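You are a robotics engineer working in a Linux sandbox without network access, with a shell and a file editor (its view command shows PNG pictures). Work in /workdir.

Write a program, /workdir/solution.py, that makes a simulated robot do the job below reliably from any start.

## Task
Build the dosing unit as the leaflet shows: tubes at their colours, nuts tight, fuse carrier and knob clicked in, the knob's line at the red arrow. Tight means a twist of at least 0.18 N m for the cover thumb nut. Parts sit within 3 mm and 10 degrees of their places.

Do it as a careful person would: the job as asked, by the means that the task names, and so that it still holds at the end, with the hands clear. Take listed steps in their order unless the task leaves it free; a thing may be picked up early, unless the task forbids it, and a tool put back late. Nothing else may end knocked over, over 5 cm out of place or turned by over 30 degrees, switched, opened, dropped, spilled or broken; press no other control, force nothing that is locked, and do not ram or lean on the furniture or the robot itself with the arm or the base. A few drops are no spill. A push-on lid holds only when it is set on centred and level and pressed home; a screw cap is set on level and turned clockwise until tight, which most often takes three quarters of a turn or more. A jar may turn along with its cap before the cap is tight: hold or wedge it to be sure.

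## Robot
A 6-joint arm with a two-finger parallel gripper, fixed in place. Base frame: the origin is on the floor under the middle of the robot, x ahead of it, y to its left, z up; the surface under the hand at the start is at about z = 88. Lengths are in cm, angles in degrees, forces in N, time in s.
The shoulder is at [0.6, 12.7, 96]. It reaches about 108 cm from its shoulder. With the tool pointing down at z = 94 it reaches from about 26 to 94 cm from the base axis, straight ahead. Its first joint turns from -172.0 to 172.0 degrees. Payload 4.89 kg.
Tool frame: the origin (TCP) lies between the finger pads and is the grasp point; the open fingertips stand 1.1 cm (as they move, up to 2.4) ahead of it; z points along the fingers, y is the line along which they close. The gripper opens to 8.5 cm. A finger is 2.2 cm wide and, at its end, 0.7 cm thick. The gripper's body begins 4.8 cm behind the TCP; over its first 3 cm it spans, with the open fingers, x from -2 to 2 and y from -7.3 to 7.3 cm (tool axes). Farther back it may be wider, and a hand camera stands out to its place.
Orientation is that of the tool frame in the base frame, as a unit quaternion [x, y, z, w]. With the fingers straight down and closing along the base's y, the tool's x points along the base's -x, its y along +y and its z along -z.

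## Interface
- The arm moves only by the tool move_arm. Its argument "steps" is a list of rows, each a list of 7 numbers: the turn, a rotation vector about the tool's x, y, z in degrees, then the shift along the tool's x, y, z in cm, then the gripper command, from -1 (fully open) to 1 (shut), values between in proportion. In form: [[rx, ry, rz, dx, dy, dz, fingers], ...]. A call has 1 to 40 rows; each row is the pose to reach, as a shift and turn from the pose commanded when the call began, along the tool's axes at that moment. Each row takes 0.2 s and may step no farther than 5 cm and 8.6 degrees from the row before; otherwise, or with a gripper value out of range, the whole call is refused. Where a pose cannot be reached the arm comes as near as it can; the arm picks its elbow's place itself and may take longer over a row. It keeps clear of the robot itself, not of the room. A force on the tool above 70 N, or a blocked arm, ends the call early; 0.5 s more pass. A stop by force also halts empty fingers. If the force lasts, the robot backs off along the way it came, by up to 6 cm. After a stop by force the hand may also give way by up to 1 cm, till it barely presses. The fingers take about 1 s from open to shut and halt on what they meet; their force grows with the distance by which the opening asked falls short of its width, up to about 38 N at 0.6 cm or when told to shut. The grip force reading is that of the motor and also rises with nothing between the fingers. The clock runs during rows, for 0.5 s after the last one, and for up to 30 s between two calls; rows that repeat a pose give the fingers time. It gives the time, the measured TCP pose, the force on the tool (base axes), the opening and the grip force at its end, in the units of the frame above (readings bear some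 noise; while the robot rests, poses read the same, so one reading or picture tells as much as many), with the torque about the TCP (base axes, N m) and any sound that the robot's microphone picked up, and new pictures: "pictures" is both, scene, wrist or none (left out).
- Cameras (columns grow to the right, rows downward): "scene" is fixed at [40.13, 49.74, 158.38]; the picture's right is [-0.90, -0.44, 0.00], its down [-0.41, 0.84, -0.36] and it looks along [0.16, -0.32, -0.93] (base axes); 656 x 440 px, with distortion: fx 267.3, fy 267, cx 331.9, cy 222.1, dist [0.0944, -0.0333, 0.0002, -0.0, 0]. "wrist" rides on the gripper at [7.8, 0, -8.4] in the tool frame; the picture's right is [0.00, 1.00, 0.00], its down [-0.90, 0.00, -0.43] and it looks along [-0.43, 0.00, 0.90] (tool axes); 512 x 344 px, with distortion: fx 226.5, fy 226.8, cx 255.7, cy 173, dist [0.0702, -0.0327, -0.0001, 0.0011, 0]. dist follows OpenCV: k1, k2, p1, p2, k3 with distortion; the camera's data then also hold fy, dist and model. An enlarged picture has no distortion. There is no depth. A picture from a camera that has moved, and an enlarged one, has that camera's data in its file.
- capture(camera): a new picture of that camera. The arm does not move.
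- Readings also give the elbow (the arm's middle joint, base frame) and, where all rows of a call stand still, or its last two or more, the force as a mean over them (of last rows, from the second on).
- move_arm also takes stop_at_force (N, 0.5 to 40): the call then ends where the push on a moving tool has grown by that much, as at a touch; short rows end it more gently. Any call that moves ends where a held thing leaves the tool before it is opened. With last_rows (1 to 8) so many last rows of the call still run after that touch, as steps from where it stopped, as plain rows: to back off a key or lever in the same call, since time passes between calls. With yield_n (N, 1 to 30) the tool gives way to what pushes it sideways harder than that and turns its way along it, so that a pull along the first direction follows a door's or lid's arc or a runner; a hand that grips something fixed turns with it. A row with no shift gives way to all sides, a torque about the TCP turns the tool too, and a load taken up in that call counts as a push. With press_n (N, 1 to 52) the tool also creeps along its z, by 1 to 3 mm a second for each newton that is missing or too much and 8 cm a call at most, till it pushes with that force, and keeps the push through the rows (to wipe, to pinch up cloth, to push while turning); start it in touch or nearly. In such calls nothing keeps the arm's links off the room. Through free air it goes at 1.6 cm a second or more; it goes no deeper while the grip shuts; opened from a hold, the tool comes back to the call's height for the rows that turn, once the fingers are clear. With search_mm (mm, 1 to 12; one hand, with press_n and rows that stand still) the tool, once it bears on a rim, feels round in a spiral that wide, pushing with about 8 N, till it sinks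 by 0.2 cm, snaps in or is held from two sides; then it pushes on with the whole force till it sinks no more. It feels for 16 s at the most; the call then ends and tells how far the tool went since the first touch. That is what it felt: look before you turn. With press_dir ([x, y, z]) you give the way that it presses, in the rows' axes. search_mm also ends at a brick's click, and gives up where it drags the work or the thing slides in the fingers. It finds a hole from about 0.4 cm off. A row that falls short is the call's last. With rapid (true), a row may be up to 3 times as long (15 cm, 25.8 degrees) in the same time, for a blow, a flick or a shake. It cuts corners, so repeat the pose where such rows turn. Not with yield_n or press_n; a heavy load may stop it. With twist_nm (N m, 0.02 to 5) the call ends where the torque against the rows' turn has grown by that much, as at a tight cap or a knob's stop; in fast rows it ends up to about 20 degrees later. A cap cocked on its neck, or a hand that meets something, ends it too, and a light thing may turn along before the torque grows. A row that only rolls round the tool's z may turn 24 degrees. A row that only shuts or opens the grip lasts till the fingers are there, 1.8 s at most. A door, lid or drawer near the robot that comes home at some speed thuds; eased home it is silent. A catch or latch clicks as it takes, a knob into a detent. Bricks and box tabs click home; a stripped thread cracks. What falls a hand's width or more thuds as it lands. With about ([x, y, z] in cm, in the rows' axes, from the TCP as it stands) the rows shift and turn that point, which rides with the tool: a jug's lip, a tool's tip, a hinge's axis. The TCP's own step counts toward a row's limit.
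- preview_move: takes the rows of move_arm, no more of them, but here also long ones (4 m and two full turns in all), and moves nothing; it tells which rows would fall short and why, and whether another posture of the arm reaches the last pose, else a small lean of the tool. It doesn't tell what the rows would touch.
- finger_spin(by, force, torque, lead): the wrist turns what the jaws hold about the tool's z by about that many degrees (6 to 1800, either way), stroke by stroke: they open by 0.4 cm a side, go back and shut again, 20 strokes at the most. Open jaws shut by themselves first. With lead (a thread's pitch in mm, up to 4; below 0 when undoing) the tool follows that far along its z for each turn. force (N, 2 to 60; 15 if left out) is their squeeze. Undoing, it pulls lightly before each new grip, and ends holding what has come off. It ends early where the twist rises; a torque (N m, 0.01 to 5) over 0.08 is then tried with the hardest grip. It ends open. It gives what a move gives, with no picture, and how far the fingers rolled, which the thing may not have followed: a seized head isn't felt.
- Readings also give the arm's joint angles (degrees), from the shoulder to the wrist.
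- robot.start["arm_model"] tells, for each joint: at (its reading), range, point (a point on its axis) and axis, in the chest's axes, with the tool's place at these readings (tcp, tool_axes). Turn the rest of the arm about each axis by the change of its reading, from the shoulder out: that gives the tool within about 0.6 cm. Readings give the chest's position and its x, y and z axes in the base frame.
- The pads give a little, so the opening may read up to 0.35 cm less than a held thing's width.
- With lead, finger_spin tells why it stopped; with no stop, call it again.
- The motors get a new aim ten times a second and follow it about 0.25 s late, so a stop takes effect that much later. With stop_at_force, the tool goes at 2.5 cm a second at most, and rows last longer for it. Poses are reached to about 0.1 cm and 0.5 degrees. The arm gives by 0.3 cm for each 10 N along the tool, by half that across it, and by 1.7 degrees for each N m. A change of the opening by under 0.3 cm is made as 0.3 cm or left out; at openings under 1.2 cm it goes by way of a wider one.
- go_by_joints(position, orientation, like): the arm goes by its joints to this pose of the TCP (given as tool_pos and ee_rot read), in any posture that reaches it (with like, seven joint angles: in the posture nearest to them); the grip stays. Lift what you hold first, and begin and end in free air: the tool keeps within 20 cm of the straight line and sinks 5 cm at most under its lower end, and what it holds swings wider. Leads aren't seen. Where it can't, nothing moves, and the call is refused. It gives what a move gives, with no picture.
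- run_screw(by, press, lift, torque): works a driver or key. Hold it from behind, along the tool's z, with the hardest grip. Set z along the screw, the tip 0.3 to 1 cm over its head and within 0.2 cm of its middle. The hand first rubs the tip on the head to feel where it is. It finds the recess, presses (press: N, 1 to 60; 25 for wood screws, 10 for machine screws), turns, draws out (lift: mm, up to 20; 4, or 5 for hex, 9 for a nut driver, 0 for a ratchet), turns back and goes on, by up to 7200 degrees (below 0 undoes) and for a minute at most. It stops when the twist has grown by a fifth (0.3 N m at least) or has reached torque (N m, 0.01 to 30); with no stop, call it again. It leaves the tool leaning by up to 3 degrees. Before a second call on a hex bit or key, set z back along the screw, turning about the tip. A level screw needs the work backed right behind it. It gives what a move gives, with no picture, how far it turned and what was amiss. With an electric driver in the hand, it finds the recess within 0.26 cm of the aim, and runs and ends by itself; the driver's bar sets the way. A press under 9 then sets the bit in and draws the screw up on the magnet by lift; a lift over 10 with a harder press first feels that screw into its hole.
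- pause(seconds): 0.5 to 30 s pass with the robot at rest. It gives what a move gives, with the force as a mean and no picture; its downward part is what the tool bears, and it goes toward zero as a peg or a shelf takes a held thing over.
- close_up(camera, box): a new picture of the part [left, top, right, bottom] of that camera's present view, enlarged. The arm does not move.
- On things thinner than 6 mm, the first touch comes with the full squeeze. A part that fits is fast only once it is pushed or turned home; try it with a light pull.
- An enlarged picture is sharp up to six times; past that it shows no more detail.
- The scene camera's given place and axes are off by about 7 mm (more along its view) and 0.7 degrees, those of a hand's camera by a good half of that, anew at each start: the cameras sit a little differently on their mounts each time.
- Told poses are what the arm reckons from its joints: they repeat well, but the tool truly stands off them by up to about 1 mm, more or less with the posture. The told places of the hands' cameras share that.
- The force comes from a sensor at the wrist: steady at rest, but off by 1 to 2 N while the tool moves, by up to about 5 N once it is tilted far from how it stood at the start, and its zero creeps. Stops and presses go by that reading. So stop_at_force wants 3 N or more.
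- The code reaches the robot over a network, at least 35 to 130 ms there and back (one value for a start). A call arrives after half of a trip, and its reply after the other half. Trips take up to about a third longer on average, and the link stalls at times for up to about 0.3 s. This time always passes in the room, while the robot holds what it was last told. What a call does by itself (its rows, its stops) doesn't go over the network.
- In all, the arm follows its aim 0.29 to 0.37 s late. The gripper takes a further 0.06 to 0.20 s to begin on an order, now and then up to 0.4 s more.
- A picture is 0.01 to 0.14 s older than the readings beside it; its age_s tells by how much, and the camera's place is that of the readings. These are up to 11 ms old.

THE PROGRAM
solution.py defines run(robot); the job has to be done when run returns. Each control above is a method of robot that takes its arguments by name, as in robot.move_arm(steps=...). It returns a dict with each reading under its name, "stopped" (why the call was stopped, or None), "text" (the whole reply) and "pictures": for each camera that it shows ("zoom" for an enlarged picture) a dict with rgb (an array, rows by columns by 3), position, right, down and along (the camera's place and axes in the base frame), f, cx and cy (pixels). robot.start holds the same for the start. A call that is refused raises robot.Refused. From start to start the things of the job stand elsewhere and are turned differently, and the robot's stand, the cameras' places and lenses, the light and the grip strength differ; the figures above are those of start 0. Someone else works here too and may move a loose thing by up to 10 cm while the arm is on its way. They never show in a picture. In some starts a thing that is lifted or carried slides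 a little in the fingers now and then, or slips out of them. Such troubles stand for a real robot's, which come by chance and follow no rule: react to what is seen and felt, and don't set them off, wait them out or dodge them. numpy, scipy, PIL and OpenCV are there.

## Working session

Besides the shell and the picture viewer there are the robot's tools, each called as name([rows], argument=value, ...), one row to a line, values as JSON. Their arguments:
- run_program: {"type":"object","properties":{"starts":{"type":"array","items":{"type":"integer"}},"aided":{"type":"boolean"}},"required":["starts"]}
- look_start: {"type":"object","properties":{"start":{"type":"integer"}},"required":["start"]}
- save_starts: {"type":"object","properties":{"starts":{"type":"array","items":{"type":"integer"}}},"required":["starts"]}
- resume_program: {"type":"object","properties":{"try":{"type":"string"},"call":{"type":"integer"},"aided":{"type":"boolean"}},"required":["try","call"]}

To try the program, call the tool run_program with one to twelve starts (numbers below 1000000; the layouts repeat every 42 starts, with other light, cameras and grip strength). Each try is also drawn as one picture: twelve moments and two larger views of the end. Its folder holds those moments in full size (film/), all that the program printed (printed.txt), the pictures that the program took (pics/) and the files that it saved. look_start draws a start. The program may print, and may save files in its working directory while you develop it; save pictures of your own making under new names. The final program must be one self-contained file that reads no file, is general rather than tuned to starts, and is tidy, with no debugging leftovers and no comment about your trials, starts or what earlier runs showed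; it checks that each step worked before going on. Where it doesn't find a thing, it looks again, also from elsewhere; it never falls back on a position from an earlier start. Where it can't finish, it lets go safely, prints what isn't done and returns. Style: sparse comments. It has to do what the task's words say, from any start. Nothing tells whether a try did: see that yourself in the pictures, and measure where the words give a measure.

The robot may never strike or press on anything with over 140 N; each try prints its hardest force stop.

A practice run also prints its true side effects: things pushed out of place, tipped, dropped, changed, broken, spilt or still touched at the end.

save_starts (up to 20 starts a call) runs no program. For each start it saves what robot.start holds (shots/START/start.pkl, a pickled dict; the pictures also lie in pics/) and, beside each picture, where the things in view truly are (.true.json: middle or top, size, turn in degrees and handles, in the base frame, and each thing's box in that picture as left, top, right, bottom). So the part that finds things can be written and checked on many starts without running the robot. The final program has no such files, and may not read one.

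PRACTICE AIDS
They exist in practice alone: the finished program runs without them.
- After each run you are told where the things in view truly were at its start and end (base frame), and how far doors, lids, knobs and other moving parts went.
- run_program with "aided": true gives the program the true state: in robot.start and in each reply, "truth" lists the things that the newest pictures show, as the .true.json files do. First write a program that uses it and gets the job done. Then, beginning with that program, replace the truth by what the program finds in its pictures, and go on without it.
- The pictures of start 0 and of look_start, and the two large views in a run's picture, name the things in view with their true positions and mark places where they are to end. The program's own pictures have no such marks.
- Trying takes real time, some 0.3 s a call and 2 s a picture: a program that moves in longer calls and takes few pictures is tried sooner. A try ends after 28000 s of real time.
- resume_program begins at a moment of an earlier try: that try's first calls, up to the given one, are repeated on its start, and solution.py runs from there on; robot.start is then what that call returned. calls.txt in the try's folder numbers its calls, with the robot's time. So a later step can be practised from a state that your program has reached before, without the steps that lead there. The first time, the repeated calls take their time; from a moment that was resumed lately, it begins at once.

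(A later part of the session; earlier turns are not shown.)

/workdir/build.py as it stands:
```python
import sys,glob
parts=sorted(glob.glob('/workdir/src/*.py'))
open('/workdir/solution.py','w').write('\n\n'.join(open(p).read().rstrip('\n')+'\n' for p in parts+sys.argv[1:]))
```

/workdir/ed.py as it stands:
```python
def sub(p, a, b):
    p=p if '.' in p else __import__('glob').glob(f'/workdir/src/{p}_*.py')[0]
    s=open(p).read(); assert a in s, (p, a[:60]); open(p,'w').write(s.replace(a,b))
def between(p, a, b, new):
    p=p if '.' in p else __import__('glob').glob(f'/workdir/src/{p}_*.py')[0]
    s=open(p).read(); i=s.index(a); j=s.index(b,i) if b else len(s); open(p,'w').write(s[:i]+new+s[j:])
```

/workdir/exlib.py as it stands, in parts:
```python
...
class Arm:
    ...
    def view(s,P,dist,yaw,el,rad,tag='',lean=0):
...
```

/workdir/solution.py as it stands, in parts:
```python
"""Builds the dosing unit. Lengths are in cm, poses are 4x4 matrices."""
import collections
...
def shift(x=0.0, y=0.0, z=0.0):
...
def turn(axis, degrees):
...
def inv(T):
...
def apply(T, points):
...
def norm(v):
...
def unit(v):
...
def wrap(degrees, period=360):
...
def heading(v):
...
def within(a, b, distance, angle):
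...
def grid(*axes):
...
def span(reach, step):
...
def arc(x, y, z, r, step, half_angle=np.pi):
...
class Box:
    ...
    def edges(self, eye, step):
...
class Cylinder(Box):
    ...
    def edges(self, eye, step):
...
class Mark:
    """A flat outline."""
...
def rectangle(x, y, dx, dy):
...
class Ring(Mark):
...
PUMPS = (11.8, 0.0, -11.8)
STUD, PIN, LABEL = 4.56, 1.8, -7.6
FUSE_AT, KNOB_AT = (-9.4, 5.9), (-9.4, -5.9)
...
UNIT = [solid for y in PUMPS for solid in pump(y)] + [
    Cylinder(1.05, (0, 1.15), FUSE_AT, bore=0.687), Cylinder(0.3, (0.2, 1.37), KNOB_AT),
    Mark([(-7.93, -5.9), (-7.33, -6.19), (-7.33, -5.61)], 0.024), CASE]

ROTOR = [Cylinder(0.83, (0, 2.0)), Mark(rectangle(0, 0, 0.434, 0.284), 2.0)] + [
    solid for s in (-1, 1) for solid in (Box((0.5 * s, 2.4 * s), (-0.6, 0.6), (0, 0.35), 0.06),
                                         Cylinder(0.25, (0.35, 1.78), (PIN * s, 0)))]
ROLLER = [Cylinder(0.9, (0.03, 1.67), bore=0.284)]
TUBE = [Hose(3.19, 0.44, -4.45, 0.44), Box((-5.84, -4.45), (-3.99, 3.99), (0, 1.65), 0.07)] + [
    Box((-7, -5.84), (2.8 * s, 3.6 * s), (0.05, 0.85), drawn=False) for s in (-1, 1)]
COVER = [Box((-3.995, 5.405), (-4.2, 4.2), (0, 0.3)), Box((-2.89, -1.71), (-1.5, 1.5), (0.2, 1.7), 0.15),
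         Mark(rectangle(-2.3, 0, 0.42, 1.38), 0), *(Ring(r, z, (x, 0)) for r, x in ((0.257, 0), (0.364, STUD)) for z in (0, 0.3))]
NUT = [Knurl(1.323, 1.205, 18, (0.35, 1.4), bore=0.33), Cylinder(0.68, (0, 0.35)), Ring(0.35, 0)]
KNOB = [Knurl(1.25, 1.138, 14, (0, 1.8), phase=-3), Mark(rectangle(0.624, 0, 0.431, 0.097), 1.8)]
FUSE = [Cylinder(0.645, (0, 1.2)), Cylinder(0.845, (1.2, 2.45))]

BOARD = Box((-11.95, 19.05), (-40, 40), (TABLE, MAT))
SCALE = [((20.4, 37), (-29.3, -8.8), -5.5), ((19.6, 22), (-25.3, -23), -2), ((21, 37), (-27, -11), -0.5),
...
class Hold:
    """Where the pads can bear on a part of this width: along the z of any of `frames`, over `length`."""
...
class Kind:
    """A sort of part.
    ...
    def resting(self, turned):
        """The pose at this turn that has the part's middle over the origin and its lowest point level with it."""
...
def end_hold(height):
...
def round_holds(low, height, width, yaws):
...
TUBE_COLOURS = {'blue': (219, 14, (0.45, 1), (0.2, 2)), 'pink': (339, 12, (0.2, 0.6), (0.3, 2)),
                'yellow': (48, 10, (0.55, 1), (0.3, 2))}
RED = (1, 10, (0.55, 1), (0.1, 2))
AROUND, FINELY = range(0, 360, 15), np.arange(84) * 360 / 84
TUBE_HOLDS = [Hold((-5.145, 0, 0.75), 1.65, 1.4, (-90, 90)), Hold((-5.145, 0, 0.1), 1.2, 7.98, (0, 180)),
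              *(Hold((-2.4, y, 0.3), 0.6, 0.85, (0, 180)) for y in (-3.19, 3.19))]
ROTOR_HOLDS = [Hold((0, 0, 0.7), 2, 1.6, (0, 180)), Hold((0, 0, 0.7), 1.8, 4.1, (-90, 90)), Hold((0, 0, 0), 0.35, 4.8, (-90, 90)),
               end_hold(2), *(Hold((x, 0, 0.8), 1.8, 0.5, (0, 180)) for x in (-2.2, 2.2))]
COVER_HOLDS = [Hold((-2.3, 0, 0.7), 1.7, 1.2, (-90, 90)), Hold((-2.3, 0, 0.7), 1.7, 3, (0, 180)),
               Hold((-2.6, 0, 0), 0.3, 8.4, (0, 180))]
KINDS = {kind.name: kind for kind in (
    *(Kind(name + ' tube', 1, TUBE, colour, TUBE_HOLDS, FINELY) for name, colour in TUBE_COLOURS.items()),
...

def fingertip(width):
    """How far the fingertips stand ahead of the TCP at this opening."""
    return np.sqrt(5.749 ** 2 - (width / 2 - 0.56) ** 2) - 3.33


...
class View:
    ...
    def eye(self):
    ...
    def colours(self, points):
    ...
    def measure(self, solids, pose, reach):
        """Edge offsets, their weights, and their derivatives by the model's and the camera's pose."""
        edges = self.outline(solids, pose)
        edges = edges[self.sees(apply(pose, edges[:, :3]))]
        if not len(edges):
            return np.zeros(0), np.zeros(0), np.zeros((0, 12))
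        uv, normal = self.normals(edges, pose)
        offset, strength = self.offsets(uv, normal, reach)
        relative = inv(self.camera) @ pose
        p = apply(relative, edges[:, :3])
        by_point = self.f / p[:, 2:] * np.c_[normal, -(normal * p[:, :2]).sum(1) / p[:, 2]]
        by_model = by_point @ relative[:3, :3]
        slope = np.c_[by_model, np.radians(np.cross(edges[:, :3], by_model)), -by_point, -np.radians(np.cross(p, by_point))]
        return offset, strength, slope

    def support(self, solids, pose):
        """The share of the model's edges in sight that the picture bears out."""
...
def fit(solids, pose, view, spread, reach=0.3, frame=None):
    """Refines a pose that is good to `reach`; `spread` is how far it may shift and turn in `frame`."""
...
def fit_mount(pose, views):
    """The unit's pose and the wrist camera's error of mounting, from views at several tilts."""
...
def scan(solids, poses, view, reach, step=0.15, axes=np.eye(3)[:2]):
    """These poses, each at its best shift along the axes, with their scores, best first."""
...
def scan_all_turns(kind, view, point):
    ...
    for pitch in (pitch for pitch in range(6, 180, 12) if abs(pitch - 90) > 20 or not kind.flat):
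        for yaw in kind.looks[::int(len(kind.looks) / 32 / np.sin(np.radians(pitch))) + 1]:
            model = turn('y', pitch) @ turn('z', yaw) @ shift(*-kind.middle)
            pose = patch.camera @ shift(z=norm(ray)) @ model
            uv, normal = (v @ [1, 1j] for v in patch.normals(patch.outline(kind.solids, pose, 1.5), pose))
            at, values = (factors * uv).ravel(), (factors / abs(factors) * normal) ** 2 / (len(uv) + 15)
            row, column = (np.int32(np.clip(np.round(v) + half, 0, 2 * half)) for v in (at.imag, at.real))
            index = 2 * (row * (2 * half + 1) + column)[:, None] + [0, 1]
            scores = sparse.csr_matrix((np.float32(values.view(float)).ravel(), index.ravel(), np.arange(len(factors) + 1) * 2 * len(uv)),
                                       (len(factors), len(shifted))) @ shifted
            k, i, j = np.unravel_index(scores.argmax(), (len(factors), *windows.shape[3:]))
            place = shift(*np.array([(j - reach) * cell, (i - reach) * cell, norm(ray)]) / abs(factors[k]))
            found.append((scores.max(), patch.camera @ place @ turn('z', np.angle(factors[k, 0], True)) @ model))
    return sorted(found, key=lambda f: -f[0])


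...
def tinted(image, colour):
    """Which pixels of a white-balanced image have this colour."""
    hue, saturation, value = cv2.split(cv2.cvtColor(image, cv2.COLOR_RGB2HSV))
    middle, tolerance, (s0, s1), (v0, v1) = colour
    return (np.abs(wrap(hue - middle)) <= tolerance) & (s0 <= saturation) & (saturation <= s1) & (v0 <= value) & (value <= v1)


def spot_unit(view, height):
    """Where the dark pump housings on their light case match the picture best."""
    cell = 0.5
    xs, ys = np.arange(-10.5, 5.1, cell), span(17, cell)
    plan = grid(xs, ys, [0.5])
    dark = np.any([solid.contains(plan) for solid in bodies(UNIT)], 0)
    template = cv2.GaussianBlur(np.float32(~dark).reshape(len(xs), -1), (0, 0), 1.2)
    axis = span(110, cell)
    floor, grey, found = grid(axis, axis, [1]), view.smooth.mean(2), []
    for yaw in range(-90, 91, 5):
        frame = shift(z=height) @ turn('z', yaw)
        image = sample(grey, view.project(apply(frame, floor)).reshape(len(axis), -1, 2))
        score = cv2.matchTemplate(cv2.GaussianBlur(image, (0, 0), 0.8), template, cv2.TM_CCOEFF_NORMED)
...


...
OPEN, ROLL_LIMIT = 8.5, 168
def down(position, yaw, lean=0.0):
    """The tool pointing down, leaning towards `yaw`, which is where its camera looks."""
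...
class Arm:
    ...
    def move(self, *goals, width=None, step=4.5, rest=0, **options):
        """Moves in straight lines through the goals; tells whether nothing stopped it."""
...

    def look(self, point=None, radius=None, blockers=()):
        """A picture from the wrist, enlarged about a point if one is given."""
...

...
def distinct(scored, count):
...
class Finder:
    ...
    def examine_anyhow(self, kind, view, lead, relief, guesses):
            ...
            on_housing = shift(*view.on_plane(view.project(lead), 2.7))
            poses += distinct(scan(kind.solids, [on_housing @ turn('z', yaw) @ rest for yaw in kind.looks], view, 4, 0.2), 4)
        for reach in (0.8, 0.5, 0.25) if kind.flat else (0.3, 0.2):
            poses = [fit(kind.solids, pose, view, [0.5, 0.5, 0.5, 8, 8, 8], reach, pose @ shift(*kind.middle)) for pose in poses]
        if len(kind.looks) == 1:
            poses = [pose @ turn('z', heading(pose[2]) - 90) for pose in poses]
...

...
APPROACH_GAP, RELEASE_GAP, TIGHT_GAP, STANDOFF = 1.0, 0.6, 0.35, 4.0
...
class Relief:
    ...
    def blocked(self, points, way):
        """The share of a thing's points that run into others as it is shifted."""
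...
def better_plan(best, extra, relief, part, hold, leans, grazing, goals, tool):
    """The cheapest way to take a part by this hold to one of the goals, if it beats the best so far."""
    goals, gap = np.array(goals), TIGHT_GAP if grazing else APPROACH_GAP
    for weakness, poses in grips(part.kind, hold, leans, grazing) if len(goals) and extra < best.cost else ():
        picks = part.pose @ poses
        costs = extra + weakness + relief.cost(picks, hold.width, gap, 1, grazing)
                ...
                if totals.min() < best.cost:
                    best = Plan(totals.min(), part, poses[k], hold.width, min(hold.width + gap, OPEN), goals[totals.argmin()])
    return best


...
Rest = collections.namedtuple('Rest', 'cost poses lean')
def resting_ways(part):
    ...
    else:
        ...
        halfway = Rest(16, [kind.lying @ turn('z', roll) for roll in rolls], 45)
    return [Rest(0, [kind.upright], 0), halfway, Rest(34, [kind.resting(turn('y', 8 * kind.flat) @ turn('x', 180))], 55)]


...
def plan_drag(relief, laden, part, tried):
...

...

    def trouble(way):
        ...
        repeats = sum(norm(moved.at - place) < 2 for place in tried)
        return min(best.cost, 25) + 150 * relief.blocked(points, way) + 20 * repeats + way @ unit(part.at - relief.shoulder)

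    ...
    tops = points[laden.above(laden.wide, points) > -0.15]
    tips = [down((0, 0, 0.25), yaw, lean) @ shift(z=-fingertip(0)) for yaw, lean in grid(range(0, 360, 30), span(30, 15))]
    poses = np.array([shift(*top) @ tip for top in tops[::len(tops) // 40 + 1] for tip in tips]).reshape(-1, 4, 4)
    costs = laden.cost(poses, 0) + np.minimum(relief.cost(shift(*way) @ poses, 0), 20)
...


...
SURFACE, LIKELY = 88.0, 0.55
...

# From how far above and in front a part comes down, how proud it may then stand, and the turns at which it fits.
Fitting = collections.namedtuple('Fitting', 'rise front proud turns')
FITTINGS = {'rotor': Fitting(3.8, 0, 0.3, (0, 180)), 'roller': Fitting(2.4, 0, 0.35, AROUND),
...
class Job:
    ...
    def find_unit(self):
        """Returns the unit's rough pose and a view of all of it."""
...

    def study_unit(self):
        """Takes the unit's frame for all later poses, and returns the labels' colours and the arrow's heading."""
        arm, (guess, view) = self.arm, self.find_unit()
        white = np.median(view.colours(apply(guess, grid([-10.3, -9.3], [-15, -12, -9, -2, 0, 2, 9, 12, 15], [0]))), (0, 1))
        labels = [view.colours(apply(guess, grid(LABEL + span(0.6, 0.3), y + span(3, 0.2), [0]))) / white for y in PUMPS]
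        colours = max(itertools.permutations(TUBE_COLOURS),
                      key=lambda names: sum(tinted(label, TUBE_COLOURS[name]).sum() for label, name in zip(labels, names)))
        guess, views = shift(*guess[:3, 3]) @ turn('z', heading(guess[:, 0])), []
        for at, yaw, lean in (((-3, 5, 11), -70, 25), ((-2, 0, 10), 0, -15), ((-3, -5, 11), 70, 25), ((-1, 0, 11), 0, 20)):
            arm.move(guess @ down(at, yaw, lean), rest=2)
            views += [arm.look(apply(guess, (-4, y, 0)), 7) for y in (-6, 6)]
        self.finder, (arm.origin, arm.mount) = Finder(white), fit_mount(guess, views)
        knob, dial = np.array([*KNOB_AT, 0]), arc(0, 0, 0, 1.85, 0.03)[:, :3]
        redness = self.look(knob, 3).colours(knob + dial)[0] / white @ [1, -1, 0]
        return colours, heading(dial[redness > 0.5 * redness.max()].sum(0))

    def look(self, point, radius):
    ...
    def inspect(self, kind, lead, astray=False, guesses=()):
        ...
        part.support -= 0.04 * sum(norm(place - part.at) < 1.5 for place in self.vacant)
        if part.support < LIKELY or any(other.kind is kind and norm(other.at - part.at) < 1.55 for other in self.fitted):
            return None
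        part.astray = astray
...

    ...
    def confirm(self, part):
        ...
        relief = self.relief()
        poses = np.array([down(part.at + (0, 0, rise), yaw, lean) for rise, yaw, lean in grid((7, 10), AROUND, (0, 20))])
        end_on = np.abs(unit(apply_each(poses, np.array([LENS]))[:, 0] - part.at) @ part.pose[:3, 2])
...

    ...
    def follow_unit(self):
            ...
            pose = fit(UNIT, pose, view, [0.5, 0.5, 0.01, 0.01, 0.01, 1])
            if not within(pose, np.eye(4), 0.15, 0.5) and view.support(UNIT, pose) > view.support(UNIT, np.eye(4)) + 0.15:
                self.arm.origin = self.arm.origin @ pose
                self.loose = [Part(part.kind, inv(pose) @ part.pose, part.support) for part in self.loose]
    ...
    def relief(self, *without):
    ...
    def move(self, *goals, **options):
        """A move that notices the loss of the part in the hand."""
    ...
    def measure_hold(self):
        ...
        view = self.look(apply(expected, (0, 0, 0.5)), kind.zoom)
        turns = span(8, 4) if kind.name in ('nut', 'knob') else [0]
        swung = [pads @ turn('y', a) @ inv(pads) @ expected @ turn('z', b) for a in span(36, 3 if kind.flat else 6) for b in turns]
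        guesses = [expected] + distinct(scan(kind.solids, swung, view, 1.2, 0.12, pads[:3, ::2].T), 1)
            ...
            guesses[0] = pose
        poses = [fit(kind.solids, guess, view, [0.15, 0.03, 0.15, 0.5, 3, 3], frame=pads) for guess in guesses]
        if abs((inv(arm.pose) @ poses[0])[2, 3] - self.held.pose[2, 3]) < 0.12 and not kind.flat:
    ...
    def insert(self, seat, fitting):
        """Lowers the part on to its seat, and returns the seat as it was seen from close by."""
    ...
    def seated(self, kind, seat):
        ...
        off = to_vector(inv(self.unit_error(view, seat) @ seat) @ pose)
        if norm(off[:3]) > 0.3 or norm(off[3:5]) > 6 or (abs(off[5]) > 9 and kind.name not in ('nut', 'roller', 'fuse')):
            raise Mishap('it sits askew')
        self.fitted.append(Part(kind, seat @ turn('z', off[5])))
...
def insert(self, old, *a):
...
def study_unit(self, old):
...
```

```bash
cd /workdir && rm -rf tmp/src_bak_ctx2 && cp -r src tmp/src_bak_ctx2 && cat > tmp/e1.py <<'E'
import sys; sys.path.insert(0,'.')
from ed import *
sub('a','"""Builds the dosing unit. Lengths are in cm, poses are 4x4 matrices."""',
'''"""Builds the dosing unit: rotors, rollers, tubes, covers, nuts, knob and fuse carrier.

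Edge models of the unit and its parts are fitted to the wrist camera's pictures: to find a part, to see how it lies
in the fingers, and to check it on its seat. Lengths are in cm, angles in degrees, and poses are 4x4 matrices.
"""''')
sub('b',"""         Mark(rectangle(-2.3, 0, 0.42, 1.38), 0), *(Ring(r, z, (x, 0)) for r, x in ((0.257, 0), (0.364, STUD)) for z in (0, 0.3))]""",
"""         Mark(rectangle(-2.3, 0, 0.42, 1.38), 0),
         *(Ring(r, z, (x, 0)) for r, x in ((0.257, 0), (0.364, STUD)) for z in (0, 0.3))]""")
between('b',"ROTOR_HOLDS = [","COVER_HOLDS","""ROTOR_HOLDS = [Hold((0, 0, 0.7), 2, 1.6, (0, 180)), Hold((0, 0, 0.7), 1.8, 4.1, (-90, 90)),
               Hold((0, 0, 0), 0.35, 4.8, (-90, 90)), end_hold(2),
               *(Hold((x, 0, 0.8), 1.8, 0.5, (0, 180)) for x in (-2.2, 2.2))]
""")
between('b',"KINDS = {kind.name","\n\ndef fingertip","""ROLLER_HOLDS = round_holds(0.8, 1.67, 1.78, AROUND)
NUT_HOLDS = round_holds(0.4, 1.4, 2.5, range(0, 360, 20))
KNOB_HOLDS = round_holds(0.5, 1.8, 2.4, AROUND)
FUSE_HOLDS = round_holds(1.5, 2.45, 1.7, AROUND) + [Hold((0, 0, 0), 0.7, 1.3, AROUND)]
KINDS = {kind.name: kind for kind in (
    *(Kind(name + ' tube', 1, TUBE, colour, TUBE_HOLDS, FINELY) for name, colour in TUBE_COLOURS.items()),
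    Kind('rotor', 3, ROTOR, ORANGE, ROTOR_HOLDS, range(0, 180, 9)),
    Kind('knob', 1, KNOB, TEAL, KNOB_HOLDS, FINELY),
    Kind('fuse', 1, FUSE, RED, FUSE_HOLDS, [0], range(0, 360, 12)),
    Kind('cover', 3, COVER, CLEAR, COVER_HOLDS, FINELY),
    Kind('nut', 3, NUT, BLACK, NUT_HOLDS, range(-8, 9, 4)),
    Kind('roller', 6, ROLLER, STEEL, ROLLER_HOLDS, [0], range(-84, 90, 12)))}
""")
sub('b',"RED = (1, 10, (0.55, 1), (0.1, 2))\n","""RED = (1, 10, (0.55, 1), (0.1, 2))
ORANGE = (23, 9, (0.55, 1), (0.1, 2))
TEAL = (184, 14, (0.45, 1), (0.1, 2))
CLEAR = (190, 55, (0.035, 0.21), (0.3, 2))
BLACK = (0, 180, (0, 0.2), (0, 0.45))
STEEL = (0, 180, (0, 0.14), (0.35, 2))

""")
sub('b',"BOARD = Box(","# What stands about the unit, as ranges of x and y and a top, for the hand to keep clear of.\nBOARD = Box(")
sub('c',"""        slope = np.c_[by_model, np.radians(np.cross(edges[:, :3], by_model)), -by_point, -np.radians(np.cross(p, by_point))]
""","""        slope = np.c_[by_model, np.radians(np.cross(edges[:, :3], by_model)),
                      -by_point, -np.radians(np.cross(p, by_point))]
""")
between('c',"            scores = sparse.csr_matrix(","            k, i, j =","""            entries = np.float32(values.view(float)).ravel(), index.ravel(), np.arange(len(factors) + 1) * 2 * len(uv)
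            scores = sparse.csr_matrix(entries, (len(factors), len(shifted))) @ shifted
""")
sub('c',"""    return (np.abs(wrap(hue - middle)) <= tolerance) & (s0 <= saturation) & (saturation <= s1) & (v0 <= value) & (value <= v1)""",
"""    shaded = (s0 <= saturation) & (saturation <= s1) & (v0 <= value) & (value <= v1)
    return shaded & (np.abs(wrap(hue - middle)) <= tolerance)""")
sub('e',"""            poses += distinct(scan(kind.solids, [on_housing @ turn('z', yaw) @ rest for yaw in kind.looks], view, 4, 0.2), 4)
""","""            turned = [on_housing @ turn('z', yaw) @ rest for yaw in kind.looks]
            poses += distinct(scan(kind.solids, turned, view, 4, 0.2), 4)
""")
sub('e',"""reach, pose @ shift(*kind.middle)) for pose in poses]""","""reach, pose @ shift(*kind.middle))
                     for pose in poses]""")
sub('f',"""    goals, gap = np.array(goals), TIGHT_GAP if grazing else APPROACH_GAP
""","""    goals, gap = np.array(goals), TIGHT_GAP if grazing else APPROACH_GAP
    opening = min(hold.width + gap, OPEN)
""")
sub('f',"hold.width, min(hold.width + gap, OPEN), goals","hold.width, opening, goals")
sub('f',"""    return [Rest(0, [kind.upright], 0), halfway, Rest(34, [kind.resting(turn('y', 8 * kind.flat) @ turn('x', 180))], 55)]""",
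"""    on_its_head = kind.resting(turn('y', 8 * kind.flat) @ turn('x', 180))
    return [Rest(0, [kind.upright], 0), halfway, Rest(34, [on_its_head], 55)]""")
sub('f',"""        return min(best.cost, 25) + 150 * relief.blocked(points, way) + 20 * repeats + way @ unit(part.at - relief.shoulder)""",
"""        outwards = way @ unit(part.at - relief.shoulder)
        return min(best.cost, 25) + 150 * relief.blocked(points, way) + 20 * repeats + outwards""")
sub('f',"""@ shift(z=-fingertip(0)) for yaw, lean in grid(range(0, 360, 30)""","""@ shift(z=-fingertip(0))
            for yaw, lean in grid(range(0, 360, 30)""")
between('g',"    def study_unit(self):","    def look(self, point",'''    def study_unit(self):
        """Takes the unit's frame for all later poses, and returns the labels' colours and the arrow's heading."""
        arm, (guess, view) = self.arm, self.find_unit()
        white = np.median(view.colours(apply(guess, BARE_CASE)), (0, 1))
        labels = [view.colours(apply(guess @ shift(y=y), LABEL_FACE)) / white for y in PUMPS]
        guess, views = shift(*guess[:3, 3]) @ turn('z', heading(guess[:, 0])), []
        for viewpoint in VIEWPOINTS:
            arm.move(guess @ down(*viewpoint), rest=2)
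            views += [arm.look(apply(guess, (-4, y, 0)), 7) for y in (-6, 6)]
        self.finder, (arm.origin, arm.mount) = Finder(white), fit_mount(guess, views)
        knob, dial = np.array([*KNOB_AT, 0]), arc(0, 0, 0, 1.85, 0.03)[:, :3]
        redness = self.look(knob, 3).colours(knob + dial)[0] / white @ [1, -1, 0]
        return label_colours(labels), heading(dial[redness > 0.5 * redness.max()].sum(0))

''')
sub('c',"def spot_unit(view, height):",'''def label_colours(labels):
    """The order of the tubes' colours that matches these labels best."""
    def match(names):
        return sum(tinted(label, TUBE_COLOURS[name]).sum() for label, name in zip(labels, names))

    return max(itertools.permutations(TUBE_COLOURS), key=match)


def spot_unit(view, height):''')
sub('b',"\nROTOR = [","""BARE_CASE = grid([-10.3, -9.3], [-15, -12, -9, -2, 0, 2, 9, 12, 15], [0])
LABEL_FACE = grid(LABEL + span(0.6, 0.3), span(3, 0.2), [0])

ROTOR = [""")
sub('g',"\n# From how far above","VIEWPOINTS = [((-3, 5, 11), -70, 25), ((-2, 0, 10), 0, -15), ((-3, -5, 11), 70, 25), ((-1, 0, 11), 0, 20)]\n\n# From how far above")
sub('g',"""        if part.support < LIKELY or any(other.kind is kind and norm(other.at - part.at) < 1.55 for other in self.fitted):
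""","""        fitted = any(other.kind is kind and norm(other.at - part.at) < 1.55 for other in self.fitted)
        if fitted or part.support < LIKELY:
""")
sub('g',"""        poses = np.array([down(part.at + (0, 0, rise), yaw, lean) for rise, yaw, lean in grid((7, 10), AROUND, (0, 20))])""",
"""        poses = np.array([down(part.at + (0, 0, z), yaw, lean) for z, yaw, lean in grid((7, 10), AROUND, (0, 20))])""")
sub('g',"""            if not within(pose, np.eye(4), 0.15, 0.5) and view.support(UNIT, pose) > view.support(UNIT, np.eye(4)) + 0.15:
""","""            gain = view.support(UNIT, pose) - view.support(UNIT, np.eye(4))
            if gain > 0.15 and not within(pose, np.eye(4), 0.15, 0.5):
""")
between('g',"        turns = span(8, 4) if kind.name in ('nut', 'knob') else [0]\n        swung","        poses = [fit(kind.solids, guess, view, [0.15","""        turned = [expected @ turn('z', a) for a in (span(8, 4) if kind.name in ('nut', 'knob') else [0])]
        swung = [pads @ turn('y', a) @ inv(pads) @ pose for a in span(36, 3 if kind.flat else 6) for pose in turned]
        guesses = distinct(scan(kind.solids, turned, view, 0.18, 0.06, pads[:3, :2].T), 1) or [expected]
        guesses += distinct(scan(kind.solids, swung, view, 1.2, 0.12, pads[:3, ::2].T), 1)
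""")
sub('g',"""        if norm(off[:3]) > 0.3 or norm(off[3:5]) > 6 or (abs(off[5]) > 9 and kind.name not in ('nut', 'roller', 'fuse')):
""","""        twisted = abs(off[5]) > 9 and kind.name not in ('nut', 'roller', 'fuse')
        if twisted or norm(off[:3]) > 0.3 or norm(off[3:5]) > 6:
""")
E
python3 tmp/e1.py; awk 'length>120{print FILENAME":"FNR": "$0}' src/*.py; python3 build.py; cat > tmp/unused.py <<'E'
import ast,collections,re
src=open('/workdir/solution.py').read(); t=ast.parse(src)
words=collections.Counter(re.findall(r'[A-Za-z_]\w*',src))
for n in ast.walk(t):
    if isinstance(n,(ast.FunctionDef,ast.ClassDef)) and words[n.name]<2: print('def',n.name)
    if isinstance(n,ast.Name) and isinstance(n.ctx,ast.Store) and words[n.id]<2: print('name',n.id)
    if isinstance(n,ast.Attribute) and isinstance(n.ctx,ast.Store) and len(re.findall(r'\.'+n.attr+r'\b',src))<2: print('attr',n.attr)
import builtins,symtable
g={}; exec(src,g)
def walk(s):
    for y in s.get_symbols():
        if y.is_global() and y.is_referenced() and y.get_name() not in g and not hasattr(builtins,y.get_name()): print('undefined',y.get_name(),s.get_name())
    for c in s.get_children(): walk(c)
walk(symtable.symtable(src,'s','exec'))
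E
python3 tmp/unused.py; wc solution.py; cat start0/pics/000_wrist.json | head -c 600
```

```text
undefined y top
undefined solid top
undefined s top
undefined x top
undefined top top
undefined kind top
 1644 10443 83116 solution.py
{"position": [30.39, 28.13, 132.15], "right": [-0.0001, 1.0, -0.0001], "down": [0.903, 0.0002, 0.4295], "along": [0.4295, -0.0001, -0.903], "f": 226.5, "cx": 255.7, "cy": 173.0, "fy": 226.8, "dist": [0.0702, -0.0327, -0.0001, 0.0011, 0], "model": "radial", "age_s": 0.035}
```

```bash
cd /workdir && ls runs/024_start210 runs/026_start253 | grep -v "^o0" ; cat runs/024_start210/printed.txt; tail -5 runs/024_start210/calls.txt; ls runs/026_start253/pics | tail -4; ls runs/026_start253/film; du -sh runs/026_start253
```

```text
runs/024_start210:
calls.txt
film
film.png
pics
printed.txt
solution.py

runs/026_start253:
calls.txt
film
film.png
log.txt
pics
printed.txt
solution.py
views.pkl
roller: it did not go on
The dosing unit is built.
553 998.0 s move_arm
554 998.1 s close_up
555 999.9 s move_arm
556 1001.2 s move_arm
557 1003.1 s move_arm
584_zoom.json
584_zoom.png
595_zoom.json
595_zoom.png
00_0s.png
01_40s.png
02_77s.png
03_117s.png
04_167s.png
05_235s.png
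06_328s.png
07_459s.png
08_636s.png
09_748s.png
10_877s.png
11_995s.png
76M	runs/026_start253
```

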